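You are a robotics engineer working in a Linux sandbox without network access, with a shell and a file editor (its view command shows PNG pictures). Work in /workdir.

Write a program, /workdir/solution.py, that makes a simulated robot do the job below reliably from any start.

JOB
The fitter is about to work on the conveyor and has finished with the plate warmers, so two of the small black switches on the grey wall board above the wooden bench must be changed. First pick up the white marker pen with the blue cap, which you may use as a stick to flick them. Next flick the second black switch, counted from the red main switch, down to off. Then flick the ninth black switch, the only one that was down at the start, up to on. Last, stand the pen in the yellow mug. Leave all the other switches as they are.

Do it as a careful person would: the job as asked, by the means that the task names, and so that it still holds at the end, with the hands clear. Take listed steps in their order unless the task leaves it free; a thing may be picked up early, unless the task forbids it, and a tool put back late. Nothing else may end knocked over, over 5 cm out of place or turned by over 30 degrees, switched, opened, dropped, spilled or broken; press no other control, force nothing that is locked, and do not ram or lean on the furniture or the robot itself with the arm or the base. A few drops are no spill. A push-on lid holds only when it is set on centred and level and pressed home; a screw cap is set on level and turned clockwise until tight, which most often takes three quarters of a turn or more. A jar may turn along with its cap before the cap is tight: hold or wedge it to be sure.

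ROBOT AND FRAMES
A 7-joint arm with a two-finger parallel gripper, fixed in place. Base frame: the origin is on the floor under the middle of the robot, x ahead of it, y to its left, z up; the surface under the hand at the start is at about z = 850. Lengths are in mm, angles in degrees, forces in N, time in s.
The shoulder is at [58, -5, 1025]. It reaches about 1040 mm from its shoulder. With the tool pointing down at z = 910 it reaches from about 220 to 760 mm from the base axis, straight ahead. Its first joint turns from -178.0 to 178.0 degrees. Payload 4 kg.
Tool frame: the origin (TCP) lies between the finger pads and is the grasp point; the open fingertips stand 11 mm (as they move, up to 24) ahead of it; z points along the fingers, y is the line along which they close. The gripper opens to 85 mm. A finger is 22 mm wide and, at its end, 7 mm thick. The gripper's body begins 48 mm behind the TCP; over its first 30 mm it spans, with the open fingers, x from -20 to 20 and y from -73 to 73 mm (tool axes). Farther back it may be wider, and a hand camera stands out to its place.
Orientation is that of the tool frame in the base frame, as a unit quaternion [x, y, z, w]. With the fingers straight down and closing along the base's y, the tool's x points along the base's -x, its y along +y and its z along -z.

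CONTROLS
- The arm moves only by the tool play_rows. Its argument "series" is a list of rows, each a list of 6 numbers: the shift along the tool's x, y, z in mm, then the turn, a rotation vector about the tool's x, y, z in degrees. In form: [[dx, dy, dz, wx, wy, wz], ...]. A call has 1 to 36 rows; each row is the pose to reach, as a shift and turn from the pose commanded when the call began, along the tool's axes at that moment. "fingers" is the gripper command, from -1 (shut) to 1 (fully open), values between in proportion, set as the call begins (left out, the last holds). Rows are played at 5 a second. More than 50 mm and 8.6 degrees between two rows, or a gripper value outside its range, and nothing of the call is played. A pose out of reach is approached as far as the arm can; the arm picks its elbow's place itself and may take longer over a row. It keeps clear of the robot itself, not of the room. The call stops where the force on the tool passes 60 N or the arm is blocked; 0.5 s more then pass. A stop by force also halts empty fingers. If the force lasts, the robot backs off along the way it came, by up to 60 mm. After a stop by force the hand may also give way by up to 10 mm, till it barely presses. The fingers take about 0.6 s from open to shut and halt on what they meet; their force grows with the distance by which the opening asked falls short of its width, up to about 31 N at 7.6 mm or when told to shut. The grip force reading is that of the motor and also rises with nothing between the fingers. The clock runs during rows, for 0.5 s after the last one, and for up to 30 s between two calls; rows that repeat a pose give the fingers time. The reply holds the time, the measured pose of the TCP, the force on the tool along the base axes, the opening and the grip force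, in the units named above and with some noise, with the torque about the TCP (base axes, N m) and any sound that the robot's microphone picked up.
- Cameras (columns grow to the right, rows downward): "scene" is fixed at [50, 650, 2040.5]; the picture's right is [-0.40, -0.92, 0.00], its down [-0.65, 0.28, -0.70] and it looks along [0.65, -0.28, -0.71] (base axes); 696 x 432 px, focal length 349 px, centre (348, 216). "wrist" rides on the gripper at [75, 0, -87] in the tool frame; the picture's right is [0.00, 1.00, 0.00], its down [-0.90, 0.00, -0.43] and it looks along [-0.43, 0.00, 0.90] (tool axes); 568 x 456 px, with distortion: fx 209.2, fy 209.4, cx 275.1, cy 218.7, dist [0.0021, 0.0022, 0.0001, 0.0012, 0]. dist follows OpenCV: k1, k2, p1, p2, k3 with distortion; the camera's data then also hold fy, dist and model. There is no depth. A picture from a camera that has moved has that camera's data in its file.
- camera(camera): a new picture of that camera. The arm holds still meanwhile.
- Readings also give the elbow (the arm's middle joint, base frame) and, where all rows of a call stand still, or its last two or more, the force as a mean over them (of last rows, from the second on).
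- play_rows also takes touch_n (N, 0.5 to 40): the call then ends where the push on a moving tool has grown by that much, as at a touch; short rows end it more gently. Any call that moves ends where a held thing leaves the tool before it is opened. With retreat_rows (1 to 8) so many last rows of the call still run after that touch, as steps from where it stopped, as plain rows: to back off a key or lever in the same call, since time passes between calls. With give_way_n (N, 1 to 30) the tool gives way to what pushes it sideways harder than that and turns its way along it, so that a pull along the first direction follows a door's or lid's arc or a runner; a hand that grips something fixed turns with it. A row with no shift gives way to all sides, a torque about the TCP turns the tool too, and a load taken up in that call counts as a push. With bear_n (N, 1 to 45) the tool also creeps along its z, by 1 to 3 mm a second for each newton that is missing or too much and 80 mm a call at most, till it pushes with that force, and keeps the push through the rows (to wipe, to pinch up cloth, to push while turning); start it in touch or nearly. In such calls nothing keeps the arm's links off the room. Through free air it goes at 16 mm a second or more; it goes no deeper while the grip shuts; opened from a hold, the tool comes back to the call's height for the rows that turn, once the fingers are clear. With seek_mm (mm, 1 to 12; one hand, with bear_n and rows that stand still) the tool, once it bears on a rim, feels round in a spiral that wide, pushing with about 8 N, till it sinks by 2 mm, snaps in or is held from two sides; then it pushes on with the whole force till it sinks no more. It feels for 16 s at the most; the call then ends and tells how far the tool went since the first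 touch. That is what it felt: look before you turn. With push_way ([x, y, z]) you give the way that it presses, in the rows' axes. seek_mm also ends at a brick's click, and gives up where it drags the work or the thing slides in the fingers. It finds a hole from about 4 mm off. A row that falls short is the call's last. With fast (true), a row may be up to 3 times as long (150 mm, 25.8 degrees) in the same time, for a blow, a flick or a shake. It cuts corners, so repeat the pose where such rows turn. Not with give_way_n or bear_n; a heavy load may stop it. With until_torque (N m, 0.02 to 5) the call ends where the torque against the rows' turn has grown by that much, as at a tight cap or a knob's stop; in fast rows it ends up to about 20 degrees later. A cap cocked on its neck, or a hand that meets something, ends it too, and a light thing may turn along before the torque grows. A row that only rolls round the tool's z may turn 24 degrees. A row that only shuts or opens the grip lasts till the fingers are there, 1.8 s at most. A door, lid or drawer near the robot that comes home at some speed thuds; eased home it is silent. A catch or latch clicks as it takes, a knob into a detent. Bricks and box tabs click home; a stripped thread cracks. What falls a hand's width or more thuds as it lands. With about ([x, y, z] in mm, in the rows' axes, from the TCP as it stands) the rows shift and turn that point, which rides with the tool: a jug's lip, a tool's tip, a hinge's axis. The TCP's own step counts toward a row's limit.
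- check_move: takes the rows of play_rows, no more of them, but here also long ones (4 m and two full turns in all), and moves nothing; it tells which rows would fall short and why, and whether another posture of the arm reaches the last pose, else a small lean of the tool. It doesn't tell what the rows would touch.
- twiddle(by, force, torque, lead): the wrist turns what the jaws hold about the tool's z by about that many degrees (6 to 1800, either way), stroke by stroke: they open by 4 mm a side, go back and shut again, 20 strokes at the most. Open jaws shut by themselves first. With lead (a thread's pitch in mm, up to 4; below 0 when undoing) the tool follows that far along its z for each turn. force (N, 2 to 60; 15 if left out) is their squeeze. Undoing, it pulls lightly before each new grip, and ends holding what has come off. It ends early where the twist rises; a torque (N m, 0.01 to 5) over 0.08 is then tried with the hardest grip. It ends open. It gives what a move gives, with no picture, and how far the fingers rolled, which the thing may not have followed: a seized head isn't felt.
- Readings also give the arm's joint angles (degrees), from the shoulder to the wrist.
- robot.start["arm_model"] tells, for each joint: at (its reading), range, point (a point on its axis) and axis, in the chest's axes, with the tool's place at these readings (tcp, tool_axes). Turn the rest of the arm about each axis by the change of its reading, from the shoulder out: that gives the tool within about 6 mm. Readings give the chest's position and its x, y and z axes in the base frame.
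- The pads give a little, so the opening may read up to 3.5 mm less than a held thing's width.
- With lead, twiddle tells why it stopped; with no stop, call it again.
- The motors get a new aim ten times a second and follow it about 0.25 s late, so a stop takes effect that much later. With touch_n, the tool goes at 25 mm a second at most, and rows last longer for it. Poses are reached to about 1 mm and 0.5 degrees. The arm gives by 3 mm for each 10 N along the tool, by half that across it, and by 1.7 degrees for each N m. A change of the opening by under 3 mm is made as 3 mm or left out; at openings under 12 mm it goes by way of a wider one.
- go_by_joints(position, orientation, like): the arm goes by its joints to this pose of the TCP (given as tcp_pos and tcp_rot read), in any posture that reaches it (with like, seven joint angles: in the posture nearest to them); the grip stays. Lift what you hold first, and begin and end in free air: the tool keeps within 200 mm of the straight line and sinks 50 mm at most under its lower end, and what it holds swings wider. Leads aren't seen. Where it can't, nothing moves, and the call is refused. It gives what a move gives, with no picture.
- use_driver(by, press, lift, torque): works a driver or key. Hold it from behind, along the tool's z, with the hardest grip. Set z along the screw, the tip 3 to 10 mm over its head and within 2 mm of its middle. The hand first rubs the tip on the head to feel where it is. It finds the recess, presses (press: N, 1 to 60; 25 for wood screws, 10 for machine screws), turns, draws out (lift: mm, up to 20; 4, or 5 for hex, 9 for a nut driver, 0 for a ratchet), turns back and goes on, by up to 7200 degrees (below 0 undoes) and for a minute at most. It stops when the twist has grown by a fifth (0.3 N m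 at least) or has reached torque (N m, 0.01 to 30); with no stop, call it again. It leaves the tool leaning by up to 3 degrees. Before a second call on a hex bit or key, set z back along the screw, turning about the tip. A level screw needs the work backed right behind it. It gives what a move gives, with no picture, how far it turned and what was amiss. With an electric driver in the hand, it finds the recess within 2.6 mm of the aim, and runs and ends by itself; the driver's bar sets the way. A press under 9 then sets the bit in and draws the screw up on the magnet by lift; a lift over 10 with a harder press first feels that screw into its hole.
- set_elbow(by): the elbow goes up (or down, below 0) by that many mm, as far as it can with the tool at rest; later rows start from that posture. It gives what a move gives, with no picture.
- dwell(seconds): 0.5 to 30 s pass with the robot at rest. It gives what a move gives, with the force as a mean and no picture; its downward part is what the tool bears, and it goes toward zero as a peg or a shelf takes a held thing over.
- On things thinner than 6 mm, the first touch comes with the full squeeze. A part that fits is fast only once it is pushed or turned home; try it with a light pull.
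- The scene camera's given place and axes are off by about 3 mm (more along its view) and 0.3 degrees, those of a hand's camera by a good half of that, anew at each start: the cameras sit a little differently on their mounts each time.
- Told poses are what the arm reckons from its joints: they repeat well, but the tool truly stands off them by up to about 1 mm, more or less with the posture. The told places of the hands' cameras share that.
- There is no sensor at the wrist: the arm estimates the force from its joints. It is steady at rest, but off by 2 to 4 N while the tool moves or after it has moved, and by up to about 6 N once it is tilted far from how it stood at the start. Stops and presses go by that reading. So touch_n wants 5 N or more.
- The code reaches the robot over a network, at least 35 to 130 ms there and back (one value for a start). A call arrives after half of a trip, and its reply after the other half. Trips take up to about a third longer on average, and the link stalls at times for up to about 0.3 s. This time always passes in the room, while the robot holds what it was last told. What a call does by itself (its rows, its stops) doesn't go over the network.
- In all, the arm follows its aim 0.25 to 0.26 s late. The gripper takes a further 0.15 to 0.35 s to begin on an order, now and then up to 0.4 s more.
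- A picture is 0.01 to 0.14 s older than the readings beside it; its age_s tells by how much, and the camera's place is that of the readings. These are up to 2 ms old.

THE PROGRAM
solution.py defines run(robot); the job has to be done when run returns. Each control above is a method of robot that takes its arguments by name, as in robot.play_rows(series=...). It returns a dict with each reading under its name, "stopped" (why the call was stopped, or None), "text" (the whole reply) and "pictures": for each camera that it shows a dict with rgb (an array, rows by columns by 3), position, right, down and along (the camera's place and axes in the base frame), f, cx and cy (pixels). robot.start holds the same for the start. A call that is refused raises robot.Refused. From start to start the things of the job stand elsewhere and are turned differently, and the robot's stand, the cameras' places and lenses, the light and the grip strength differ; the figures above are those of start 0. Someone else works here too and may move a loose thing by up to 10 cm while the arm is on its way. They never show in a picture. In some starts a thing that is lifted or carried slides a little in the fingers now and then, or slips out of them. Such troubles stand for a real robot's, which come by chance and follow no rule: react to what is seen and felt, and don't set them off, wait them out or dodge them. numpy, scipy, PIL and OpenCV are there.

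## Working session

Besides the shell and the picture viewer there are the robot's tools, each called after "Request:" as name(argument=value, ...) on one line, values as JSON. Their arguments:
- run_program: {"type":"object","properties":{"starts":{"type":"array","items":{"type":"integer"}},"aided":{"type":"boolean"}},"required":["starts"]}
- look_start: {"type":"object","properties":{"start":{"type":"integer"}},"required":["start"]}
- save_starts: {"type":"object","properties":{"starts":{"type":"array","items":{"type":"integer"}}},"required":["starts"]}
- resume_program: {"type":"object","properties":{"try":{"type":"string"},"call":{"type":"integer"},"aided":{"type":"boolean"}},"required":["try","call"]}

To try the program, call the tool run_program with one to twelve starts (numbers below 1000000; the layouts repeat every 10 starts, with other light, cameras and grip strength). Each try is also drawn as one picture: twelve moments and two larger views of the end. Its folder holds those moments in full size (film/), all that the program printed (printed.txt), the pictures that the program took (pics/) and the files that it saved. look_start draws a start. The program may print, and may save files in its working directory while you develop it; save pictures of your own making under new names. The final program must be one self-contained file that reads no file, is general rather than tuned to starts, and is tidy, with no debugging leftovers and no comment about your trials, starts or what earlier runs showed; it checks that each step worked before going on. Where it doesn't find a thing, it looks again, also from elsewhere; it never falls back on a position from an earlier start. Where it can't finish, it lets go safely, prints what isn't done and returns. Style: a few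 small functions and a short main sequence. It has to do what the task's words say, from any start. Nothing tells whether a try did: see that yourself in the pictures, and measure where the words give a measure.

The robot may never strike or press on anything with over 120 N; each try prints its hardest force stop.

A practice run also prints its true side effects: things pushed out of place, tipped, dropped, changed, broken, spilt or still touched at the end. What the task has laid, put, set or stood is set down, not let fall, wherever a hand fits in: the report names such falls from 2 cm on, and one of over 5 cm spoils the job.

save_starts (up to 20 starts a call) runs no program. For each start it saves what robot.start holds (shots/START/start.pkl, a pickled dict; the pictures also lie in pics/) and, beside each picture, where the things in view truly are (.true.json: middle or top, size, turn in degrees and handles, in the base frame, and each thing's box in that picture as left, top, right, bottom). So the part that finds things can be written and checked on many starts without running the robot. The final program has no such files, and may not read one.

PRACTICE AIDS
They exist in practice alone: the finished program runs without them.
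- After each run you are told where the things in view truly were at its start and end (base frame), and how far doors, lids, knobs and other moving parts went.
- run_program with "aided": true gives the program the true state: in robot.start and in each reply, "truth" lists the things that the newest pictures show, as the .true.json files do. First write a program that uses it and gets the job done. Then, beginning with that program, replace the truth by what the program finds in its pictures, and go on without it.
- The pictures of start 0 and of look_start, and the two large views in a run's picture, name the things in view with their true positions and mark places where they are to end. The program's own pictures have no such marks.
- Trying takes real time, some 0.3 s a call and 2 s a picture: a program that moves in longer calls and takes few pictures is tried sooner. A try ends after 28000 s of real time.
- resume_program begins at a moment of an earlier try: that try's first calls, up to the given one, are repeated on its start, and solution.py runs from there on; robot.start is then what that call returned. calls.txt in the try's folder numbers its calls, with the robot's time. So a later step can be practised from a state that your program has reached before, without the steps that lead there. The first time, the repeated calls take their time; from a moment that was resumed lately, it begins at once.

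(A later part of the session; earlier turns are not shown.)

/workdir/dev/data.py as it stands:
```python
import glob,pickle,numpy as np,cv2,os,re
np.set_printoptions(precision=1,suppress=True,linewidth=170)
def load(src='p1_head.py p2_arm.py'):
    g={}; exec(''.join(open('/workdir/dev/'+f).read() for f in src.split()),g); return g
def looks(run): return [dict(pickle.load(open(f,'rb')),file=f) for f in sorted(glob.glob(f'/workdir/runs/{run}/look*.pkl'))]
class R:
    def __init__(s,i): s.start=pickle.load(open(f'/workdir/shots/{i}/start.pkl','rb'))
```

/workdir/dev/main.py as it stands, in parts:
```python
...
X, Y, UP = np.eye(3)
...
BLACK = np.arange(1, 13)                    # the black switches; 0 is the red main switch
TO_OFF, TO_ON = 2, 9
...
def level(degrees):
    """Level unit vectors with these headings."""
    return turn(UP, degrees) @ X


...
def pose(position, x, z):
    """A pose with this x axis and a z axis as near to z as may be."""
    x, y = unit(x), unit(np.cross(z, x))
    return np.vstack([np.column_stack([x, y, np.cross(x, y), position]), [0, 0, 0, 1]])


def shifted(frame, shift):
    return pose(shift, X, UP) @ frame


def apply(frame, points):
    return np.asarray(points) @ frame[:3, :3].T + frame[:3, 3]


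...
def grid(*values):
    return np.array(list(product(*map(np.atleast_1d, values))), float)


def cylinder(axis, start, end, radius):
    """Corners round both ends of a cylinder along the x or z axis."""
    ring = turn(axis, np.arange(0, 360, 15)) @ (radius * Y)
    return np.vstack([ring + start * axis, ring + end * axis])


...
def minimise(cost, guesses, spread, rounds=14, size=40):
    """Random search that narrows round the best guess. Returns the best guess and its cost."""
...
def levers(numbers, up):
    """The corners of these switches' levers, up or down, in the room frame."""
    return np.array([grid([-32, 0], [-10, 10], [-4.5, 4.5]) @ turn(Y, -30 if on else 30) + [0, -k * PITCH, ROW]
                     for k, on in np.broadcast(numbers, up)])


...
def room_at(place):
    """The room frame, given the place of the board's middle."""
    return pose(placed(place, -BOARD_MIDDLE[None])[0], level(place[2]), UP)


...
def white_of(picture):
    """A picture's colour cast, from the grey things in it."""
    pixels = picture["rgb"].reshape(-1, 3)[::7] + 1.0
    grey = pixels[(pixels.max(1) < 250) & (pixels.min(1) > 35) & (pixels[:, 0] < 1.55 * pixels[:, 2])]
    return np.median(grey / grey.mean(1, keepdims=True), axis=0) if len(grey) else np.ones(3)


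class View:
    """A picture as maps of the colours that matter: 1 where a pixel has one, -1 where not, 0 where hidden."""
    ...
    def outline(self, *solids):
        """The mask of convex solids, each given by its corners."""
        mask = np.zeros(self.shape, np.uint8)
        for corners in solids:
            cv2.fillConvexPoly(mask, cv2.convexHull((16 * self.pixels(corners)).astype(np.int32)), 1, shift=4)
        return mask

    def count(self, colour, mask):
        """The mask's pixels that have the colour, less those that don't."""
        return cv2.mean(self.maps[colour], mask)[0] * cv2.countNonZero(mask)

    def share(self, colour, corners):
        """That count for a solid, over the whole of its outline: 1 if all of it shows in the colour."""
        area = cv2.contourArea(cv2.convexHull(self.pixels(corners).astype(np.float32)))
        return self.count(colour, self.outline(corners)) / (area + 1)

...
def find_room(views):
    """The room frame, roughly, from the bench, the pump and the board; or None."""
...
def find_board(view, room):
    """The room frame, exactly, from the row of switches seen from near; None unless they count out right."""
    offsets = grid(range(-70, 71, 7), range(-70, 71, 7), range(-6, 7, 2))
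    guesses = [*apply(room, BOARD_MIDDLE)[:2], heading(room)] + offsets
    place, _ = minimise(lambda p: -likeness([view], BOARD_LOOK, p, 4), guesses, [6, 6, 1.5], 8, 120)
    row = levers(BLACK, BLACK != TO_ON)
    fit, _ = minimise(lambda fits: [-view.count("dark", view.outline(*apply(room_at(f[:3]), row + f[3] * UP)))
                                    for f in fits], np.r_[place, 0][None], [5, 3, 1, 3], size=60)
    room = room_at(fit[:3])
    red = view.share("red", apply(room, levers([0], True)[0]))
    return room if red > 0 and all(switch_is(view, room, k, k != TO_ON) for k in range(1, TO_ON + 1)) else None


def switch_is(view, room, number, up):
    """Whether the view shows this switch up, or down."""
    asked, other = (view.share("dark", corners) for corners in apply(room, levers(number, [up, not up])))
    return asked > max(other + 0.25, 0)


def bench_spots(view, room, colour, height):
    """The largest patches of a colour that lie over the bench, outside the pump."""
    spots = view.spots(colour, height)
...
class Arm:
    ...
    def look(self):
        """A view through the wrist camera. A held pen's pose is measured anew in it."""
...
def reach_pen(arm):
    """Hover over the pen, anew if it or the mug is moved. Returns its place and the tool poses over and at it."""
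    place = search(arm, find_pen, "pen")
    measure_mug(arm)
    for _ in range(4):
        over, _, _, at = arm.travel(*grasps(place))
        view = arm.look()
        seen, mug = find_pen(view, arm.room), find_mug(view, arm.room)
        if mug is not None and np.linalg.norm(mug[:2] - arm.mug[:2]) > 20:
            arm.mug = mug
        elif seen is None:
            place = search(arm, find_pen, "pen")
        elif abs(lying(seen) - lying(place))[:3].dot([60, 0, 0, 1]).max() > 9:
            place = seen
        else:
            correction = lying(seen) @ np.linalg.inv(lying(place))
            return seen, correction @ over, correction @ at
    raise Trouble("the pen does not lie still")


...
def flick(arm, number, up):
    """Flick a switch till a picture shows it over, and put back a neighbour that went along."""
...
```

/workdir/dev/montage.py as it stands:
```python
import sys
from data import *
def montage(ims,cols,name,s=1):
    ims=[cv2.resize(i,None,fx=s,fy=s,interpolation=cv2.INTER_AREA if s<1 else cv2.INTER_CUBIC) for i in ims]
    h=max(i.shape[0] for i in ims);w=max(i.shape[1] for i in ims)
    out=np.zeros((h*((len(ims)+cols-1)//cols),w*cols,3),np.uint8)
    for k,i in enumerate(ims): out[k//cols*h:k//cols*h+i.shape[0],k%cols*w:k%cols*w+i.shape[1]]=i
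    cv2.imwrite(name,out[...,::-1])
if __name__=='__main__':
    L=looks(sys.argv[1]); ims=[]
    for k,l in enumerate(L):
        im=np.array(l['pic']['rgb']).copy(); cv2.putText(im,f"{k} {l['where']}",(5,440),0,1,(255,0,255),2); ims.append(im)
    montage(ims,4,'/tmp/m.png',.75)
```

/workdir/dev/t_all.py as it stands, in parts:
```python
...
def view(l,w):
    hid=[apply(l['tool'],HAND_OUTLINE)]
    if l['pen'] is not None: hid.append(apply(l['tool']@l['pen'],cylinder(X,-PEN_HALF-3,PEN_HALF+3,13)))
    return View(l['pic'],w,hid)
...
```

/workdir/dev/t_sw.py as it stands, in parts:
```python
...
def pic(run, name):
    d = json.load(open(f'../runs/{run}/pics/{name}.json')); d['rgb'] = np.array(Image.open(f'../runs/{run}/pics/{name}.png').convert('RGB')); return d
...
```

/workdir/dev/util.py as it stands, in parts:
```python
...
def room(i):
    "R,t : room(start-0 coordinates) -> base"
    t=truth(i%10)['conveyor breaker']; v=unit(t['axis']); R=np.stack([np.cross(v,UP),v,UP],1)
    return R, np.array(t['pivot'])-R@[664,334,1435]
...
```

View /tmp/m.png

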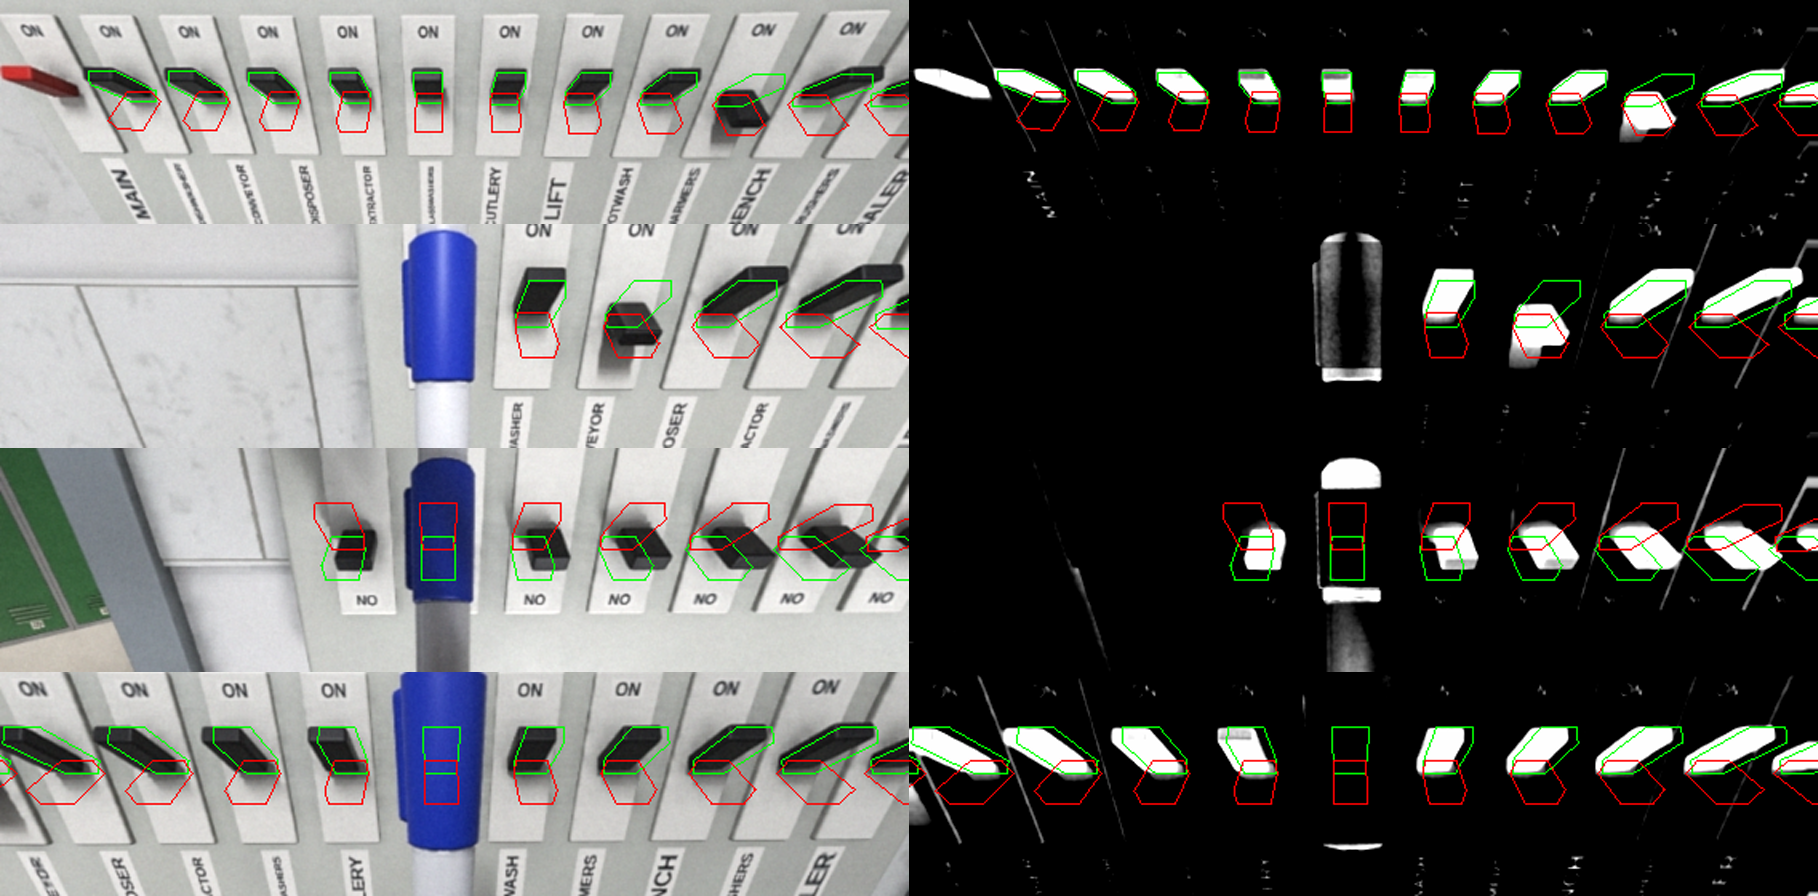

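```bash
cd /workdir/dev && cat > t_sw2.py <<'EOF'
from t_sw import *
import glob, sys
from scipy.optimize import minimize
def offset(v, room, ks, states):
    row = m.levers(ks, states)
    best, c = m.minimise(lambda fs: [-v.count('dark', v.outline(*m.apply(room, row + f))) for f in fs], m.grid(0, range(-12,13,4), range(-12,13,4)), [0.01, 3, 3])
    return best[1:]
run = '019_start1009'
white = m.white_of(pic(run, '000_wrist'))
th = np.radians(-45); room = m.pose([696+2*58*np.sin(-th)+ 0, -294+2*58*np.cos(th), 0], m.level(-45), m.UP); room = m.shifted(room, 13.9*room[:3,0])
print(m.apply(room, m.levers([2,9], False).mean(1)))
ks = np.arange(1,13)
for n, st in [('010', ks!=9), ('077', (ks!=2)&(ks!=9)), ('113', ks!=2), ('144', ks!=2), ('173', ks!=2), ('237', ks!=2)]:
    p = pic(run, n+'_wrist'); v = m.View(p, white)
    v.maps['dark'][:, 250:300] = 0; v.maps['dark'][220:] = 0
    print(n, p['position'], p['right'], p['along'], p['age_s'], offset(v, room, ks, st))
EOF
python t_sw2.py; sed -n '5,10p;58,64p;88,94p;198,204p' ../runs/019_start1009/calls.txt
```

```text
[[ 696.03 -294.03 1427.  ]
 [ 408.95 -581.12 1427.  ]]
010 [366.0, -237.0, 1477.0] [-0.687, -0.7267, 0.0005] [0.6072, -0.5744, -0.5491] 0.035 [-2.28  2.29]
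077 [618.9, -55.3, 1435.0] [-0.7069, -0.7073, 0.0023] [0.6385, -0.6397, -0.4279] 0.043 [-0.8   5.22]
113 [166.0, -504.3, 1435.0] [0.7053, 0.7089, -0.0014] [0.6405, -0.6362, 0.4302] 0.047 [ 5.89 -6.32]
144 [165.6, -504.1, 1435.0] [0.7068, 0.7074, -0.0014] [0.6389, -0.6376, 0.4306] 0.025 [ 5.39 -6.28]
173 [165.8, -503.7, 1434.8] [0.7094, 0.7048, -0.0035] [0.6367, -0.6388, 0.4318] 0.032 [ 4.61 -6.01]
237 [330.4, -340.4, 1435.0] [-0.7102, -0.704, -0.0005] [0.6359, -0.6412, -0.4295] 0.041 [3.24 0.35]
5 9.0 s go_by_joints
6 11.7 s go_by_joints
7 14.3 s go_by_joints
8 15.1 s play_rows
9 15.1 s camera
10 17.4 s play_rows
58 81.7 s play_rows
59 84.3 s go_by_joints
60 85.2 s go_by_joints
61 86.2 s go_by_joints
62 87.0 s play_rows
63 87.0 s camera
64 91.3 s go_by_joints
88 119.5 s play_rows
89 122.3 s go_by_joints
90 123.9 s go_by_joints
91 125.3 s go_by_joints
92 126.1 s play_rows
93 126.1 s camera
94 129.7 s go_by_joints
198 268.1 s play_rows
199 271.8 s go_by_joints
200 274.1 s go_by_joints
201 276.6 s go_by_joints
202 277.4 s play_rows
203 277.5 s camera
204 282.7 s go_by_joints
```

```bash
cd /workdir/dev && python - <<'EOF'
s = open('main.py').read()
def rep(a, b):
    global s
    assert s.count(a) == 1, a
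    s = s.replace(a, b)
rep('''    room = room_at(fit[:3])
    red = view.share("red", apply(room, levers([0], True)[0]))
    return room if red > 0 and all(switch_is(view, room, k, k != TO_ON) for k in range(1, TO_ON + 1)) else None


def switch_is(view, room, number, up):
    """Whether the view shows this switch up, or down."""
    asked, other = (view.share("dark", corners) for corners in apply(room, levers(number, [up, not up])))
    return asked > max(other + 0.25, 0)
''', '''    room = room_at(fit[:3])
    red, states = view.share("red", apply(room, levers([0], True)[0] + fit[3] * UP)), read_switches(view, room)
    return room if red > 0 and all(states.get(k) == (k != TO_ON) for k in range(1, TO_ON + 1)) else None


def read_switches(view, room):
    """For each black switch that the view shows plainly, by its number: whether it is up."""
    steady = levers(np.setdiff1d(BLACK, [TO_OFF, TO_ON]), True)
    shift, _ = minimise(lambda ss: [-view.count("dark", view.outline(*apply(room, steady + s))) for s in ss],
                        grid(0, range(-12, 13, 4), range(-12, 13, 4)), [0, 3, 3], rounds=6)
    shares = [[view.share("dark", lever) for lever in apply(room, levers(k, [True, False]) + shift)] for k in BLACK]
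    return {k: up > down for k, (up, down) in zip(BLACK, shares) if max(up, down) > max(min(up, down) + 0.25, 0)}
''')
rep('''        view = arm.look()
        for other in number - 1, number + 1:
            if other not in (TO_OFF, TO_ON) and switch_is(view, arm.room, other, False):
                flick(arm, other, True)
        if switch_is(view, arm.room, number, up):
''', '''        states = read_switches(arm.look(), arm.room)
        for other in number - 1, number + 1:
            if other not in (TO_OFF, TO_ON) and not states.get(other, True):
                flick(arm, other, True)
        if states.get(number) == up:
''')
open('main.py', 'w').write(s)
EOF
awk 'length>120' main.py
cat > t_sw3.py <<'EOF'
from t_sw import *
import glob, pickle, os, re
def show(st): return ''.join('?' if k not in st else 'U' if st[k] else 'd' for k in range(1,13))
for f in sorted(glob.glob('../runs/01[578]_*/look*.pkl')):
    d = pickle.load(open(f,'rb'))
    if d['where'] in ('flick', 'survey_board'):
        hid = [m.apply(d['tool'], m.HAND_OUTLINE)]
        if d['pen'] is not None: hid.append(m.apply(d['tool'] @ d['pen'], m.cylinder(m.X, -70, 70, 13)))
        v = m.View(d['pic'], d['white'], hid)
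        room = d['room']
        if d['where'] == 'survey_board':
            room = m.find_board(v, room)
            if room is None: print(f, 'NONE'); continue
            print('\n' + f[8:-11], end=' ')
        print(show(m.read_switches(v, room)), end=' ')
run = '019_start1009'
white = m.white_of(pic(run, '000_wrist')); sc = pic(run, '004_scene')
room = m.find_room([m.View(sc, m.white_of(sc)), m.View(pic(run, '002_wrist'), white)])
room = m.find_board(m.View(pic(run, '010_wrist'), white), room)
print()
for n in '010 077 113 144 173 237'.split():
    v = m.View(pic(run, n + '_wrist'), white); v.maps['dark'][220:] = 0
    if n != '010': v.maps['dark'][:, 252:300] = 0
    print(n, show(m.read_switches(v, room)))
EOF
python t_sw3.py
```

```text
015_start12 UUUUUUUUdUU? UdU?UUUUd??? ?dUUUU?UUUU? 
015_start13 UUUUUUUUdUU? UdU?UUUUd??? ?dUUUU?UUUU? 
015_start14 UUUUUUUUdUU? UdU?UUUUd??? ?dUUUU?UUUU? 
015_start17 UUUUUUUUdUU? UdU?UUUUd??? ?????UUUUU?U 
015_start19 UUUUUUUUdUU? UdU?UUUUd??? ?????UUUdU?U ?????UUUdU?U 
015_start28 UUUUUUUUdUU? UdU?UUUUd??? ?dUUUU?UUUU? 
015_start30 UUUUUUUUdUU? UdU?UUUUd??? ?????UUUUU?U 
015_start9 UUUUUUUUdUU? UdUUU??????? 
017_start14 UUUUUUUUdUU? UdU?UUUUd??? ?dUUUU?UUUU? 
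017_start19 UUUUUUUUdUU? UdU?UUUUd??? ?????UUUUU?U 
017_start28 UUUUUUUUdUU? UdU?UUUUd??? ?dUUUU?UUUU? 
017_start9 UUUUUUUUdUU? UdUUU??????? ?????UUUUU?U 
018_start14 UUUUUUUUdUU? UdU?UUUUd??? ?dUUUU?UUUU? 
018_start19 UUUUUUUUdUU? UdUUU??????? ?????UUUUU?U 
018_start20 UUUUUUUUdUU? UdUUU??????? ?????UUUUU?U 
018_start9 UUUUUUUUdUU? UdU?UUUUd??? ?????UUUUU?U 
010 UUUUUUUUdUU?
077 UdUU????????
113 ??????UUUU?U
144 ??????UUUU?U
173 ??????UUUU?U
237 ??UUUU?UUUUU
```

```bash
cd /workdir/dev && cp main.py ../solution.py && cp main.py old/main_d.py
```

```text
(no output)
```

Request:
run_program(starts=[2010,2011,2012,2013,2014,2015,2016,2017,2018,2019])

```text
start 2010: the program ran to its end; ended at 232 s after 143 calls; force stops 0; side effects: none; picture: runs/020_start2010/film.png
truly, at the start (base frame, mm): marker pen middle [436.0, -65.0, 859.0], turned -153.0 degrees; conveyor breaker middle [650.0, 334.0, 1443.0], turned to 60.0 degrees (shut 0.0, open 60.0); warmers breaker middle [650.0, -72.0, 1427.0], turned to -0.0 degrees (shut 0.0, open 60.0); mug middle [382.0, 186.0, 896.0], turned 53.0 degrees; test pump lever middle [580.0, -173.0, 1160.0], turned to -0.0 degrees (shut 0.0, open 30.0); cold tap middle [599.0, 235.0, 936.0], turned -90.0 degrees; standpipe middle [430.0, 345.0, 985.0], turned 0.0 degrees; hot tap middle [599.0, 345.0, 936.0], turned -90.0 degrees; cutlery breaker middle [650.0, 102.0, 1443.0], turned to 60.0 degrees (shut 0.0, open 60.0); lift breaker middle [650.0, 44.0, 1443.0], turned to 60.0 degrees (shut 0.0, open 60.0); glasswashers breaker middle [650.0, 160.0, 1443.0], turned to 60.0 degrees (shut 0.0, open 60.0); potwash breaker middle [650.0, -14.0, 1443.0], turned to 60.0 degrees (shut 0.0, open 60.0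); standpipe middle [430.0, 420.0, 985.0], turned 0.0 degrees; extractor breaker middle [650.0, 218.0, 1443.0], turned to 60.0 degrees (shut 0.0, open 60.0); water pump pliers middle [260.0, -99.0, 858.0], turned 85.0 degrees; disposer breaker middle [650.0, 276.0, 1443.0], turned to 60.0 degrees (shut 0.0, open 60.0)
truly, at the end (base frame, mm): marker pen middle [369.0, 180.0, 919.0], turned -84.0 degrees; conveyor breaker middle [650.0, 334.0, 1427.0], turned to -0.0 degrees (shut 0.0, open 60.0); warmers breaker middle [650.0, -72.0, 1443.0], turned to 60.0 degrees (shut 0.0, open 60.0); mug middle [382.0, 186.0, 896.0], turned 52.0 degrees; water pump pliers middle [260.0, -99.0, 858.0], turned 85.0 degrees; test pump lever middle [580.0, -173.0, 1160.0], turned to -0.0 degrees (shut 0.0, open 30.0); standpipe middle [430.0, 345.0, 985.0], turned 0.0 degrees; cold tap middle [599.0, 235.0, 936.0], turned -90.0 degrees; test pump bleed switch middle [489.0, -270.0, 900.0], turned to -0.0 degrees (shut 0.0, open 90.0); standpipe middle [430.0, 420.0, 985.0], turned 0.0 degrees
truly, parts that move: conveyor breaker turns from 0 (shut) to 60 (open) degrees: 60 at the start, -0 to 60 on the way, -0 at the end; warmers breaker turns from 0 (shut) to 60 (open) degrees: -0 at the start, -0 to 60 on the way, 60 at the end; test pump lever turns from 0 (shut) to 30 (open) degrees: -0 at the start, -0 to -0 on the way, -0 at the end; cutlery breaker turns from 0 (shut) to 60 (open) degrees: 60 at the start, 60 to 60 on the way, 60 at the end; lift breaker turns from 0 (shut) to 60 (open) degrees: 60 at the start, 60 to 60 on the way, 60 at the end; glasswashers breaker turns from 0 (shut) to 60 (open) degrees: 60 at the start, 60 to 60 on the way, 60 at the end; potwash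 breaker turns from 0 (shut) to 60 (open) degrees: 60 at the start, 60 to 60 on the way, 60 at the end; extractor breaker turns from 0 (shut) to 60 (open) degrees: 60 at the start, 60 to 60 on the way, 60 at the end
Trouble: the pen slipped out of the fingers.
Done: second switch off, ninth switch on, pen in the mug.

start 2011: the program ran to its end; ended at 188 s after 118 calls; force stops 0; side effects: none; picture: runs/020_start2011/film.png
truly, at the start (base frame, mm): marker pen middle [473.0, 116.0, 859.0], turned -123.0 degrees; conveyor breaker middle [700.0, 334.0, 1443.0], turned to 60.0 degrees (shut 0.0, open 60.0); warmers breaker middle [700.0, -72.0, 1427.0], turned to -0.0 degrees (shut 0.0, open 60.0); mug middle [334.0, 394.0, 896.0], turned 165.0 degrees; test pump lever middle [630.0, -173.0, 1160.0], turned to -0.0 degrees (shut 0.0, open 30.0); test pump bleed switch middle [539.0, -270.0, 900.0], turned to -0.0 degrees (shut 0.0, open 90.0); water pump pliers middle [310.0, -99.0, 858.0], turned 85.0 degrees; bench breaker middle [700.0, -130.0, 1443.0], turned to 60.0 degrees (shut 0.0, open 60.0); potwash breaker middle [700.0, -14.0, 1443.0], turned to 60.0 degrees (shut 0.0, open 60.0); crushers breaker middle [700.0, -188.0, 1443.0], turned to 60.0 degrees (shut 0.0, open 60.0); tape measure middle [320.0, -350.0, 883.0], turned -60.0 degrees; lift breaker middle [700.0, 44.0, 1443.0], turned to 60.0 degrees (shut 0.0, open 60.0); baler breaker middle [700.0, -246.0, 1443.0], turned to 60.0 degrees (shut 0.0, open 60.0); cold tap middle [649.0, 235.0, 936.0], turned -90.0 degrees; cutlery breaker middle [700.0, 102.0, 1443.0], turned to 60.0 degrees (shut 0.0, open 60.0)
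truly, at the end (base frame, mm): marker pen middle [346.0, 399.0, 918.0], turned -68.0 degrees; conveyor breaker middle [700.0, 334.0, 1427.0], turned to -0.0 degrees (shut 0.0, open 60.0); warmers breaker middle [700.0, -72.0, 1443.0], turned to 60.0 degrees (shut 0.0, open 60.0); mug middle [334.0, 394.0, 896.0], turned 165.0 degrees; standpipe middle [480.0, 345.0, 985.0], turned 0.0 degrees; standpipe middle [480.0, 420.0, 985.0], turned 0.0 degrees; standpipe middle [480.0, 495.0, 985.0], turned 0.0 degrees; cold tap middle [649.0, 235.0, 936.0], turned -90.0 degrees; hot tap middle [649.0, 345.0, 936.0], turned -90.0 degrees; standpipe middle [480.0, 570.0, 985.0], turned 0.0 degrees; cold tap middle [649.0, 455.0, 936.0], turned -90.0 degrees; water pump pliers middle [310.0, -99.0, 858.0], turned 85.0 degrees
truly, parts that move: conveyor breaker turns from 0 (shut) to 60 (open) degrees: 60 at the start, -0 to 60 on the way, -0 at the end; warmers breaker turns from 0 (shut) to 60 (open) degrees: -0 at the start, -0 to 60 on the way, 60 at the end; test pump lever turns from 0 (shut) to 30 (open) degrees: -0 at the start, -0 to -0 on the way, -0 at the end; test pump bleed switch turns from 0 (shut) to 90 (open) degrees: -0 at the start, -0 to -0 on the way, -0 at the end; bench breaker turns from 0 (shut) to 60 (open) degrees: 60 at the start, 60 to 60 on the way, 60 at the end; potwash breaker turns from 0 (shut) to 60 (open) degrees: 60 at the start, 60 to 60 on the way, 60 at the end; crushers breaker turns from 0 (shut) to 60 (open) degrees: 60 at the start, 60 to 60 on the way, 60 at the end; lift breaker turns from 0 (shut) to 60 (open) degrees: 60 at the start, 60 to 60 on the way, 60 at the end
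Done: second switch off, ninth switch on, pen in the mug.

start 2012: the program ran to its end; ended at 166 s after 108 calls; force stops 0; side effects: none; picture: runs/020_start2012/film.png
truly, at the start (base frame, mm): marker pen middle [66.0, -461.0, 859.0], turned -161.0 degrees; conveyor breaker middle [434.0, -650.0, 1443.0], turned to 60.0 degrees (shut 0.0, open 60.0); warmers breaker middle [28.0, -650.0, 1427.0], turned to -0.0 degrees (shut 0.0, open 60.0); mug middle [449.0, -274.0, 896.0], turned 102.0 degrees; standpipe middle [445.0, -430.0, 985.0], turned -90.0 degrees; standpipe middle [520.0, -430.0, 985.0], turned -90.0 degrees
truly, at the end (base frame, mm): marker pen middle [455.0, -306.0, 921.0], turned 97.0 degrees; conveyor breaker middle [434.0, -650.0, 1427.0], turned to -0.0 degrees (shut 0.0, open 60.0); warmers breaker middle [28.0, -650.0, 1443.0], turned to 60.0 degrees (shut 0.0, open 60.0); mug middle [449.0, -274.0, 896.0], turned 102.0 degrees; standpipe middle [445.0, -430.0, 985.0], turned -90.0 degrees; standpipe middle [520.0, -430.0, 985.0], turned -90.0 degrees; standpipe middle [595.0, -430.0, 985.0], turned -90.0 degrees; standpipe middle [670.0, -430.0, 985.0], turned -90.0 degrees
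truly, parts that move: conveyor breaker turns from 0 (shut) to 60 (open) degrees: 60 at the start, -0 to 60 on the way, -0 at the end; warmers breaker turns from 0 (shut) to 60 (open) degrees: -0 at the start, -0 to 60 on the way, 60 at the end; main breaker turns from 0 (shut) to 60 (open) degrees: 60 at the start, 60 to 60 on the way, 60 at the end; dishwasher breaker turns from 0 (shut) to 60 (open) degrees: 60 at the start, 60 to 60 on the way, 60 at the end; disposer breaker turns from 0 (shut) to 60 (open) degrees: 60 at the start, 60 to 60 on the way, 60 at the end; extractor breaker turns from 0 (shut) to 60 (open) degrees: 60 at the start, 60 to 60 on the way, 60 at the end; glasswashers breaker turns from 0 (shut) to 60 (open) degrees: 60 at the start, 60 to 60 on the way, 60 at the end; cutlery breaker turns from 0 (shut) to 60 (open) degrees: 60 at the start, 60 to 60 on the way, 60 at the end
Done: second switch off, ninth switch on, pen in the mug.

start 2013: the program ran to its end; ended at 164 s after 113 calls; force stops 0; side effects: none; picture: runs/020_start2013/film.png
truly, at the start (base frame, mm): marker pen middle [498.0, 17.0, 859.0], turned 168.0 degrees; conveyor breaker middle [750.0, 234.0, 1443.0], turned to 60.0 degrees (shut 0.0, open 60.0); warmers breaker middle [750.0, -172.0, 1427.0], turned to -0.0 degrees (shut 0.0, open 60.0); mug middle [381.0, 301.0, 896.0], turned 163.0 degrees; standpipe middle [530.0, 245.0, 985.0], turned 0.0 degrees; standpipe middle [530.0, 320.0, 985.0], turned 0.0 degrees; water pump pliers middle [360.0, -199.0, 858.0], turned 85.0 degrees; cold tap middle [699.0, 135.0, 936.0], turned -90.0 degrees; standpipe middle [530.0, 395.0, 985.0], turned 0.0 degrees; test pump lever middle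 [680.0, -273.0, 1160.0], turned to -0.0 degrees (shut 0.0, open 30.0)
truly, at the end (base frame, mm): marker pen middle [401.0, 311.0, 921.0], turned -96.0 degrees; conveyor breaker middle [750.0, 234.0, 1427.0], turned to -0.0 degrees (shut 0.0, open 60.0); warmers breaker middle [750.0, -172.0, 1443.0], turned to 60.0 degrees (shut 0.0, open 60.0); mug middle [381.0, 301.0, 896.0], turned 163.0 degrees; standpipe middle [530.0, 245.0, 985.0], turned 0.0 degrees; standpipe middle [530.0, 320.0, 985.0], turned 0.0 degrees; standpipe middle [530.0, 395.0, 985.0], turned 0.0 degrees; cold tap middle [699.0, 135.0, 936.0], turned -90.0 degrees; standpipe middle [530.0, 470.0, 985.0], turned 0.0 degrees; hot tap middle [699.0, 245.0, 936.0], turned -90.0 degrees; cold tap middle [699.0, 355.0, 936.0], turned -90.0 degrees; water pump pliers middle [360.0, -199.0, 858.0], turned 85.0 degrees
truly, parts that move: conveyor breaker turns from 0 (shut) to 60 (open) degrees: 60 at the start, -0 to 60 on the way, -0 at the end; warmers breaker turns from 0 (shut) to 60 (open) degrees: -0 at the start, -0 to 60 on the way, 60 at the end; test pump lever turns from 0 (shut) to 30 (open) degrees: -0 at the start, -0 to -0 on the way, -0 at the end; disposer breaker turns from 0 (shut) to 60 (open) degrees: 60 at the start, 60 to 60 on the way, 60 at the end; extractor breaker turns from 0 (shut) to 60 (open) degrees: 60 at the start, 60 to 60 on the way, 60 at the end; glasswashers breaker turns from 0 (shut) to 60 (open) degrees: 60 at the start, 60 to 60 on the way, 60 at the end; cutlery breaker turns from 0 (shut) to 60 (open) degrees: 60 at the start, 60 to 60 on the way, 60 at the end; lift breaker turns from 0 (shut) to 60 (open) degrees: 60 at the start, 60 to 60 on the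 way, 60 at the end
Done: second switch off, ninth switch on, pen in the mug.

start 2014: the program ran to its end; ended at 180 s after 114 calls; force stops 0; side effects: none; picture: runs/020_start2014/film.png
truly, at the start (base frame, mm): marker pen middle [428.0, 183.0, 859.0], turned -37.0 degrees; conveyor breaker middle [650.0, 434.0, 1443.0], turned to 60.0 degrees (shut 0.0, open 60.0); warmers breaker middle [650.0, 28.0, 1427.0], turned to -0.0 degrees (shut 0.0, open 60.0); mug middle [443.0, 311.0, 896.0], turned 71.0 degrees; test pump lever middle [580.0, -73.0, 1160.0], turned to -0.0 degrees (shut 0.0, open 30.0); water pump pliers middle [260.0, 1.0, 858.0], turned 85.0 degrees; test pump bleed switch middle [489.0, -170.0, 900.0], turned to -0.0 degrees (shut 0.0, open 90.0); tape measure middle [270.0, -250.0, 883.0], turned -60.0 degrees; bench breaker middle [650.0, -30.0, 1443.0], turned to 60.0 degrees (shut 0.0, open 60.0); crushers breaker middle [650.0, -88.0, 1443.0], turned to 60.0 degrees (shut 0.0, open 60.0); baler breaker middle [650.0, -146.0, 1443.0], turned to 60.0 degrees (shut 0.0, open 60.0); potwash breaker middle [650.0, 86.0, 1443.0], turned to 60.0 degrees (shut 0.0, open 60.0)
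truly, at the end (base frame, mm): marker pen middle [512.0, 242.0, 920.0], turned 178.0 degrees; conveyor breaker middle [650.0, 434.0, 1427.0], turned to -0.0 degrees (shut 0.0, open 60.0); warmers breaker middle [650.0, 28.0, 1443.0], turned to 60.0 degrees (shut 0.0, open 60.0); mug middle [508.0, 259.0, 896.0], turned 70.0 degrees; test pump lever middle [580.0, -73.0, 1160.0], turned to -0.0 degrees (shut 0.0, open 30.0); water pump pliers middle [260.0, 1.0, 858.0], turned 85.0 degrees; cold tap middle [599.0, 335.0, 936.0], turned -90.0 degrees; test pump bleed switch middle [489.0, -170.0, 900.0], turned to -0.0 degrees (shut 0.0, open 90.0); standpipe middle [430.0, 445.0, 985.0], turned 0.0 degrees; potwash breaker middle [650.0, 86.0, 1443.0], turned to 60.0 degrees (shut 0.0, open 60.0); lift breaker middle [650.0, 144.0, 1443.0], turned to 60.0 degrees (shut 0.0, open 60.0); cutlery breaker middle [650.0, 202.0, 1443.0], turned to 60.0 degrees (shut 0.0, open 60.0); bench breaker middle [650.0, -30.0, 1443.0], turned to 60.0 degrees (shut 0.0, open 60.0); hot tap middle [599.0, 445.0, 936.0], turned -90.0 degrees; glasswashers breaker middle [650.0, 260.0, 1443.0], turned to 60.0 degrees (shut 0.0, open 60.0); standpipe middle [430.0, 520.0, 985.0], turned 0.0 degrees
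truly, parts that move: conveyor breaker turns from 0 (shut) to 60 (open) degrees: 60 at the start, -0 to 60 on the way, -0 at the end; warmers breaker turns from 0 (shut) to 60 (open) degrees: -0 at the start, -0 to 60 on the way, 60 at the end; test pump lever turns from 0 (shut) to 30 (open) degrees: -0 at the start, -0 to -0 on the way, -0 at the end; test pump bleed switch turns from 0 (shut) to 90 (open) degrees: -0 at the start, -0 to -0 on the way, -0 at the end; bench breaker turns from 0 (shut) to 60 (open) degrees: 60 at the start, 60 to 60 on the way, 60 at the end; crushers breaker turns from 0 (shut) to 60 (open) degrees: 60 at the start, 60 to 60 on the way, 60 at the end; baler breaker turns from 0 (shut) to 60 (open) degrees: 60 at the start, 60 to 60 on the way, 60 at the end; potwash breaker turns from 0 (shut) to 60 (open) degrees: 60 at the start, 60 to 60 on the way, 60 at the end
Done: second switch off, ninth switch on, pen in the mug.

start 2015: the program ran to its end; ended at 165 s after 115 calls; force stops 0; side effects: none; picture: runs/020_start2015/film.png
truly, at the start (base frame, mm): marker pen middle [475.0, 32.0, 859.0], turned -4.0 degrees; conveyor breaker middle [750.0, 234.0, 1443.0], turned to 60.0 degrees (shut 0.0, open 60.0); warmers breaker middle [750.0, -172.0, 1427.0], turned to -0.0 degrees (shut 0.0, open 60.0); mug middle [417.0, 285.0, 896.0], turned 137.0 degrees; standpipe middle [530.0, 245.0, 985.0], turned 0.0 degrees; standpipe middle [530.0, 320.0, 985.0], turned 0.0 degrees; water pump pliers middle [360.0, -199.0, 858.0], turned 85.0 degrees; cold tap middle [699.0, 135.0, 936.0], turned -90.0 degrees; standpipe middle [530.0, 395.0, 985.0], turned 0.0 degrees; test pump lever middle [680.0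, -273.0, 1160.0], turned to -0.0 degrees (shut 0.0, open 30.0)
truly, at the end (base frame, mm): marker pen middle [440.0, 273.0, 919.0], turned 165.0 degrees; conveyor breaker middle [750.0, 234.0, 1427.0], turned to -0.0 degrees (shut 0.0, open 60.0); warmers breaker middle [750.0, -172.0, 1443.0], turned to 60.0 degrees (shut 0.0, open 60.0); mug middle [417.0, 285.0, 896.0], turned 137.0 degrees; standpipe middle [530.0, 245.0, 985.0], turned 0.0 degrees; standpipe middle [530.0, 320.0, 985.0], turned 0.0 degrees; standpipe middle [530.0, 395.0, 985.0], turned 0.0 degrees; cold tap middle [699.0, 135.0, 936.0], turned -90.0 degrees; hot tap middle [699.0, 245.0, 936.0], turned -90.0 degrees; standpipe middle [530.0, 470.0, 985.0], turned 0.0 degrees; cold tap middle [699.0, 355.0, 936.0], turned -90.0 degrees; water pump pliers middle [360.0, -199.0, 858.0], turned 85.0 degrees
truly, parts that move: conveyor breaker turns from 0 (shut) to 60 (open) degrees: 60 at the start, -0 to 60 on the way, -0 at the end; warmers breaker turns from 0 (shut) to 60 (open) degrees: -0 at the start, -0 to 60 on the way, 60 at the end; test pump lever turns from 0 (shut) to 30 (open) degrees: -0 at the start, -0 to -0 on the way, -0 at the end; extractor breaker turns from 0 (shut) to 60 (open) degrees: 60 at the start, 60 to 60 on the way, 60 at the end; glasswashers breaker turns from 0 (shut) to 60 (open) degrees: 60 at the start, 60 to 60 on the way, 60 at the end; disposer breaker turns from 0 (shut) to 60 (open) degrees: 60 at the start, 60 to 60 on the way, 60 at the end; dishwasher breaker turns from 0 (shut) to 60 (open) degrees: 60 at the start, 60 to 60 on the way, 60 at the end; cutlery breaker turns from 0 (shut) to 60 (open) degrees: 60 at the start, 60 to 60 on the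 way, 60 at the end
Done: second switch off, ninth switch on, pen in the mug.

start 2016: the program ran to its end; ended at 198 s after 128 calls; force stops 0; side effects: none; picture: runs/020_start2016/film.png
truly, at the start (base frame, mm): marker pen middle [515.0, -67.0, 859.0], turned 78.0 degrees; conveyor breaker middle [750.0, 284.0, 1443.0], turned to 60.0 degrees (shut 0.0, open 60.0); warmers breaker middle [750.0, -122.0, 1427.0], turned to -0.0 degrees (shut 0.0, open 60.0); mug middle [382.0, 234.0, 896.0], turned 127.0 degrees; standpipe middle [530.0, 295.0, 985.0], turned 0.0 degrees; cold tap middle [699.0, 185.0, 936.0], turned -90.0 degrees; test pump lever middle [680.0, -223.0, 1160.0], turned to -0.0 degrees (shut 0.0, open 30.0); standpipe middle [530.0, 370.0, 985.0], turned 0.0 degrees; water pump pliers middle [360.0, -149.0, 858.0], turned 85.0 degrees; hot tap middle [699.0, 295.0, 936.0], turned -90.0 degrees; cutlery breaker middle [750.0, 52.0, 1443.0], turned to 60.0 degrees (shut 0.0, open 60.0); glasswashers breaker middle [750.0, 110.0, 1443.0], turned to 60.0 degrees (shut 0.0, open 60.0); lift breaker middle [750.0, -6.0, 1443.0], turned to 60.0 degrees (shut 0.0, open 60.0); extractor breaker middle [750.0, 168.0, 1443.0], turned to 60.0 degrees (shut 0.0, open 60.0); potwash breaker middle [750.0, -64.0, 1443.0], turned to 60.0 degrees (shut 0.0, open 60.0); standpipe middle [530.0, 445.0, 985.0], turned 0.0 degrees
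truly, at the end (base frame, mm): marker pen middle [579.0, -138.0, 859.0], turned 97.0 degrees; conveyor breaker middle [750.0, 284.0, 1443.0], turned to 60.0 degrees (shut 0.0, open 60.0); warmers breaker middle [750.0, -122.0, 1427.0], turned to -0.0 degrees (shut 0.0, open 60.0); mug middle [382.0, 234.0, 896.0], turned 127.0 degrees; standpipe middle [530.0, 295.0, 985.0], turned 0.0 degrees; water pump pliers middle [360.0, -149.0, 858.0], turned 85.0 degrees; standpipe middle [530.0, 370.0, 985.0], turned 0.0 degrees; standpipe middle [530.0, 445.0, 985.0], turned 0.0 degrees; cold tap middle [699.0, 185.0, 936.0], turned -90.0 degrees
truly, parts that move: conveyor breaker turns from 0 (shut) to 60 (open) degrees: 60 at the start, 60 to 60 on the way, 60 at the end; warmers breaker turns from 0 (shut) to 60 (open) degrees: -0 at the start, -0 to -0 on the way, -0 at the end; test pump lever turns from 0 (shut) to 30 (open) degrees: -0 at the start, -0 to -0 on the way, -0 at the end; cutlery breaker turns from 0 (shut) to 60 (open) degrees: 60 at the start, 60 to 60 on the way, 60 at the end; glasswashers breaker turns from 0 (shut) to 60 (open) degrees: 60 at the start, 60 to 60 on the way, 60 at the end; lift breaker turns from 0 (shut) to 60 (open) degrees: 60 at the start, 60 to 60 on the way, 60 at the end; extractor breaker turns from 0 (shut) to 60 (open) degrees: 60 at the start, 60 to 60 on the way, 60 at the end; potwash breaker turns from 0 (shut) to 60 (open) degrees: 60 at the start, 60 to 60 on the way, 60 at the end
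Trouble: the pen slipped out of the fingers.
Trouble: the arm finds no clear way.
Trouble: the arm finds no clear way.
Trouble: the arm finds no clear way.
Trouble: the arm finds no clear way.
Trouble: the arm finds no clear way.
Trouble: the arm finds no clear way.
Trouble: the arm finds no clear way.
Trouble: the arm finds no clear way.
Trouble: the arm finds no clear way.
Trouble: the arm finds no clear way.
Trouble: the arm finds no clear way.
Not done: flick the second switch down; flick the ninth switch up; stand the pen in the mug

start 2017: the program ran to its end; ended at 167 s after 110 calls; force stops 0; side effects: none; picture: runs/020_start2017/film.png
truly, at the start (base frame, mm): marker pen middle [479.0, -18.0, 859.0], turned 112.0 degrees; conveyor breaker middle [700.0, 284.0, 1443.0], turned to 60.0 degrees (shut 0.0, open 60.0); warmers breaker middle [700.0, -122.0, 1427.0], turned to -0.0 degrees (shut 0.0, open 60.0); mug middle [430.0, 164.0, 896.0], turned 102.0 degrees; standpipe middle [480.0, 295.0, 985.0], turned 0.0 degrees; cold tap middle [649.0, 185.0, 936.0], turned -90.0 degrees; test pump lever middle [630.0, -223.0, 1160.0], turned to -0.0 degrees (shut 0.0, open 30.0); standpipe middle [480.0, 370.0, 985.0], turned 0.0 degrees; hot tap middle [649.0, 295.0, 936.0], turned -90.0 degrees; cutlery breaker middle [700.0, 52.0, 1443.0], turned to 60.0 degrees (shut 0.0, open 60.0); glasswashers breaker middle [700.0, 110.0, 1443.0], turned to 60.0 degrees (shut 0.0, open 60.0); lift breaker middle [700.0, -6.0, 1443.0], turned to 60.0 degrees (shut 0.0, open 60.0); water pump pliers middle [310.0, -149.0, 858.0], turned 85.0 degrees; extractor breaker middle [700.0, 168.0, 1443.0], turned to 60.0 degrees (shut 0.0,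 open 60.0); potwash breaker middle [700.0, -64.0, 1443.0], turned to 60.0 degrees (shut 0.0, open 60.0); disposer breaker middle [700.0, 226.0, 1443.0], turned to 60.0 degrees (shut 0.0, open 60.0)
truly, at the end (base frame, mm): marker pen middle [431.0, 163.0, 922.0], turned -81.0 degrees; conveyor breaker middle [700.0, 284.0, 1427.0], turned to -0.0 degrees (shut 0.0, open 60.0); warmers breaker middle [700.0, -122.0, 1443.0], turned to 60.0 degrees (shut 0.0, open 60.0); mug middle [430.0, 164.0, 896.0], turned 102.0 degrees; standpipe middle [480.0, 295.0, 985.0], turned 0.0 degrees; water pump pliers middle [310.0, -149.0, 858.0], turned 85.0 degrees; standpipe middle [480.0, 370.0, 985.0], turned 0.0 degrees; cold tap middle [649.0, 185.0, 936.0], turned -90.0 degrees; test pump lever middle [630.0, -223.0, 1160.0], turned to -0.0 degrees (shut 0.0, open 30.0); standpipe middle [480.0, 445.0, 985.0], turned 0.0 degrees
truly, parts that move: conveyor breaker turns from 0 (shut) to 60 (open) degrees: 60 at the start, -0 to 60 on the way, -0 at the end; warmers breaker turns from 0 (shut) to 60 (open) degrees: -0 at the start, -0 to 60 on the way, 60 at the end; test pump lever turns from 0 (shut) to 30 (open) degrees: -0 at the start, -0 to -0 on the way, -0 at the end; cutlery breaker turns from 0 (shut) to 60 (open) degrees: 60 at the start, 60 to 60 on the way, 60 at the end; glasswashers breaker turns from 0 (shut) to 60 (open) degrees: 60 at the start, 60 to 60 on the way, 60 at the end; lift breaker turns from 0 (shut) to 60 (open) degrees: 60 at the start, 60 to 60 on the way, 60 at the end; extractor breaker turns from 0 (shut) to 60 (open) degrees: 60 at the start, 60 to 60 on the way, 60 at the end; potwash breaker turns from 0 (shut) to 60 (open)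 degrees: 60 at the start, 60 to 60 on the way, 60 at the end
Done: second switch off, ninth switch on, pen in the mug.

start 2018: the program ran to its end; ended at 153 s after 101 calls; force stops 0; side effects: none; picture: runs/020_start2018/film.png
truly, at the start (base frame, mm): marker pen middle [499.0, -7.0, 859.0], turned 37.0 degrees; conveyor breaker middle [750.0, 234.0, 1443.0], turned to 60.0 degrees (shut 0.0, open 60.0); warmers breaker middle [750.0, -172.0, 1427.0], turned to -0.0 degrees (shut 0.0, open 60.0); mug middle [418.0, 230.0, 896.0], turned 44.0 degrees; standpipe middle [530.0, 245.0, 985.0], turned 0.0 degrees; water pump pliers middle [360.0, -199.0, 858.0], turned 85.0 degrees; standpipe middle [530.0, 320.0, 985.0], turned 0.0 degrees; cold tap middle [699.0, 135.0, 936.0], turned -90.0 degrees; test pump lever middle [680.0, -273.0, 1160.0], turned to -0.0 degrees (shut 0.0, open 30.0); standpipe middle [530.0, 395.0, 985.0], turned 0.0 degrees
truly, at the end (base frame, mm): marker pen middle [409.0, 234.0, 921.0], turned -87.0 degrees; conveyor breaker middle [750.0, 234.0, 1427.0], turned to -0.0 degrees (shut 0.0, open 60.0); warmers breaker middle [750.0, -172.0, 1443.0], turned to 60.0 degrees (shut 0.0, open 60.0); mug middle [418.0, 230.0, 896.0], turned 44.0 degrees; standpipe middle [530.0, 245.0, 985.0], turned 0.0 degrees; standpipe middle [530.0, 320.0, 985.0], turned 0.0 degrees; standpipe middle [530.0, 395.0, 985.0], turned 0.0 degrees; water pump pliers middle [360.0, -199.0, 858.0], turned 85.0 degrees; cold tap middle [699.0, 135.0, 936.0], turned -90.0 degrees; standpipe middle [530.0, 470.0, 985.0], turned 0.0 degrees; hot tap middle [699.0, 245.0, 936.0], turned -90.0 degrees
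truly, parts that move: conveyor breaker turns from 0 (shut) to 60 (open) degrees: 60 at the start, -0 to 60 on the way, -0 at the end; warmers breaker turns from 0 (shut) to 60 (open) degrees: -0 at the start, -0 to 60 on the way, 60 at the end; test pump lever turns from 0 (shut) to 30 (open) degrees: -0 at the start, -0 to -0 on the way, -0 at the end; extractor breaker turns from 0 (shut) to 60 (open) degrees: 60 at the start, 60 to 60 on the way, 60 at the end; disposer breaker turns from 0 (shut) to 60 (open) degrees: 60 at the start, 60 to 60 on the way, 60 at the end; glasswashers breaker turns from 0 (shut) to 60 (open) degrees: 60 at the start, 60 to 60 on the way, 60 at the end; cutlery breaker turns from 0 (shut) to 60 (open) degrees: 60 at the start, 60 to 60 on the way, 60 at the end; dishwasher breaker turns from 0 (shut) to 60 (open) degrees: 60 at the start, 60 to 60 on the way, 60 at the end
Done: second switch off, ninth switch on, pen in the mug.

start 2019: the program ran to its end; ended at 166 s after 120 calls; force stops 0; side effects: none; picture: runs/020_start2019/film.png
truly, at the start (base frame, mm): marker pen middle [394.0, -229.0, 859.0], turned -56.0 degrees; conveyor breaker middle [696.0, -294.0, 1443.0], turned to 60.0 degrees (shut 0.0, open 60.0); warmers breaker middle [409.0, -581.0, 1427.0], turned to -0.0 degrees (shut 0.0, open 60.0); mug middle [420.0, -21.0, 896.0], turned 133.0 degrees; standpipe middle [548.0, -131.0, 985.0], turned -45.0 degrees; standpipe middle [601.0, -78.0, 985.0], turned -45.0 degrees; standpipe middle [654.0, -25.0, 985.0], turned -45.0 degrees; standpipe middle [707.0, 28.0, 985.0], turned -45.0 degrees; hot tap middle [667.0, -250.0, 936.0], turned -135.0 degrees; cold tap middle [589.0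, -328.0, 936.0], turned -135.0 degrees
truly, at the end (base frame, mm): marker pen middle [520.0, 32.0, 922.0], turned -145.0 degrees; conveyor breaker middle [696.0, -294.0, 1427.0], turned to -0.0 degrees (shut 0.0, open 60.0); warmers breaker middle [409.0, -581.0, 1443.0], turned to 60.0 degrees (shut 0.0, open 60.0); mug middle [494.0, 34.0, 896.0], turned 132.0 degrees; standpipe middle [601.0, -78.0, 985.0], turned -45.0 degrees; standpipe middle [654.0, -25.0, 985.0], turned -45.0 degrees; standpipe middle [548.0, -131.0, 985.0], turned -45.0 degrees; standpipe middle [707.0, 28.0, 985.0], turned -45.0 degrees
truly, parts that move: conveyor breaker turns from 0 (shut) to 60 (open) degrees: 60 at the start, -0 to 60 on the way, -0 at the end; warmers breaker turns from 0 (shut) to 60 (open) degrees: -0 at the start, -0 to 60 on the way, 60 at the end; disposer breaker turns from 0 (shut) to 60 (open) degrees: 60 at the start, 60 to 60 on the way, 60 at the end; extractor breaker turns from 0 (shut) to 60 (open) degrees: 60 at the start, 60 to 60 on the way, 60 at the end; glasswashers breaker turns from 0 (shut) to 60 (open) degrees: 60 at the start, 60 to 60 on the way, 60 at the end; dishwasher breaker turns from 0 (shut) to 60 (open) degrees: 60 at the start, 60 to 60 on the way, 60 at the end; cutlery breaker turns from 0 (shut) to 60 (open) degrees: 60 at the start, 60 to 60 on the way, 60 at the end; lift breaker turns from 0 (shut) to 60 (open) degrees: 60 at the start, 60 to 60 on the way, 60 at the end
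Done: second switch off, ninth switch on, pen in the mug.
```

```bash
cd /workdir/runs/020_start2016 && sed -n 20,50p calls.txt | tr '\n' ';'; ls pics | grep png | tr '\n' ' '; cd ../../dev; python - <<'EOF'
from montage import *
from PIL import Image
import glob
fs=sorted(glob.glob('../runs/020_start2016/pics/*wrist.png'))[3:11]
ims=[]
for f in fs:
    im=np.array(Image.open(f).convert('RGB')); cv2.putText(im,f[-13:-10],(5,440),0,1,(255,0,255),2); ims.append(im)
montage(ims,4,'/tmp/m.png',.8)
EOF
```

```text
20 34.5 s go_by_joints;21 37.0 s go_by_joints;22 37.8 s play_rows;23 37.9 s camera;24 41.7 s play_rows;25 41.8 s camera;26 44.4 s play_rows;27 45.1 s play_rows;28 47.5 s play_rows;29 48.9 s play_rows;30 49.0 s camera;31 52.9 s go_by_joints;32 55.3 s play_rows;33 57.7 s go_by_joints;34 60.1 s go_by_joints;35 62.5 s go_by_joints;36 63.3 s play_rows;37 63.4 s camera;38 66.2 s go_by_joints;39 67.5 s go_by_joints;40 68.8 s go_by_joints;41 69.6 s play_rows;42 69.7 s camera;43 73.9 s play_rows;44 76.7 s go_by_joints;45 78.2 s go_by_joints;46 79.4 s go_by_joints;47 80.2 s play_rows;48 80.3 s camera;49 83.7 s go_by_joints;50 85.0 s go_by_joints;000_scene.png 000_wrist.png 009_wrist.png 017_wrist.png 020_wrist.png 024_wrist.png 029_wrist.png 031_wrist.png 037_wrist.png 046_wrist.png 052_wrist.png 060_wrist.png 066_wrist.png 071_wrist.png 077_wrist.png 082_wrist.png 088_wrist.png 093_wrist.png 097_wrist.png 102_wrist.png 105_wrist.png 112_wrist.png 116_wrist.png 120_wrist.png 124_wrist.png 131_wrist.png 136_wrist.png 141_wrist.png 144_wrist.png 149_wrist.png 154_wrist.png 
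```

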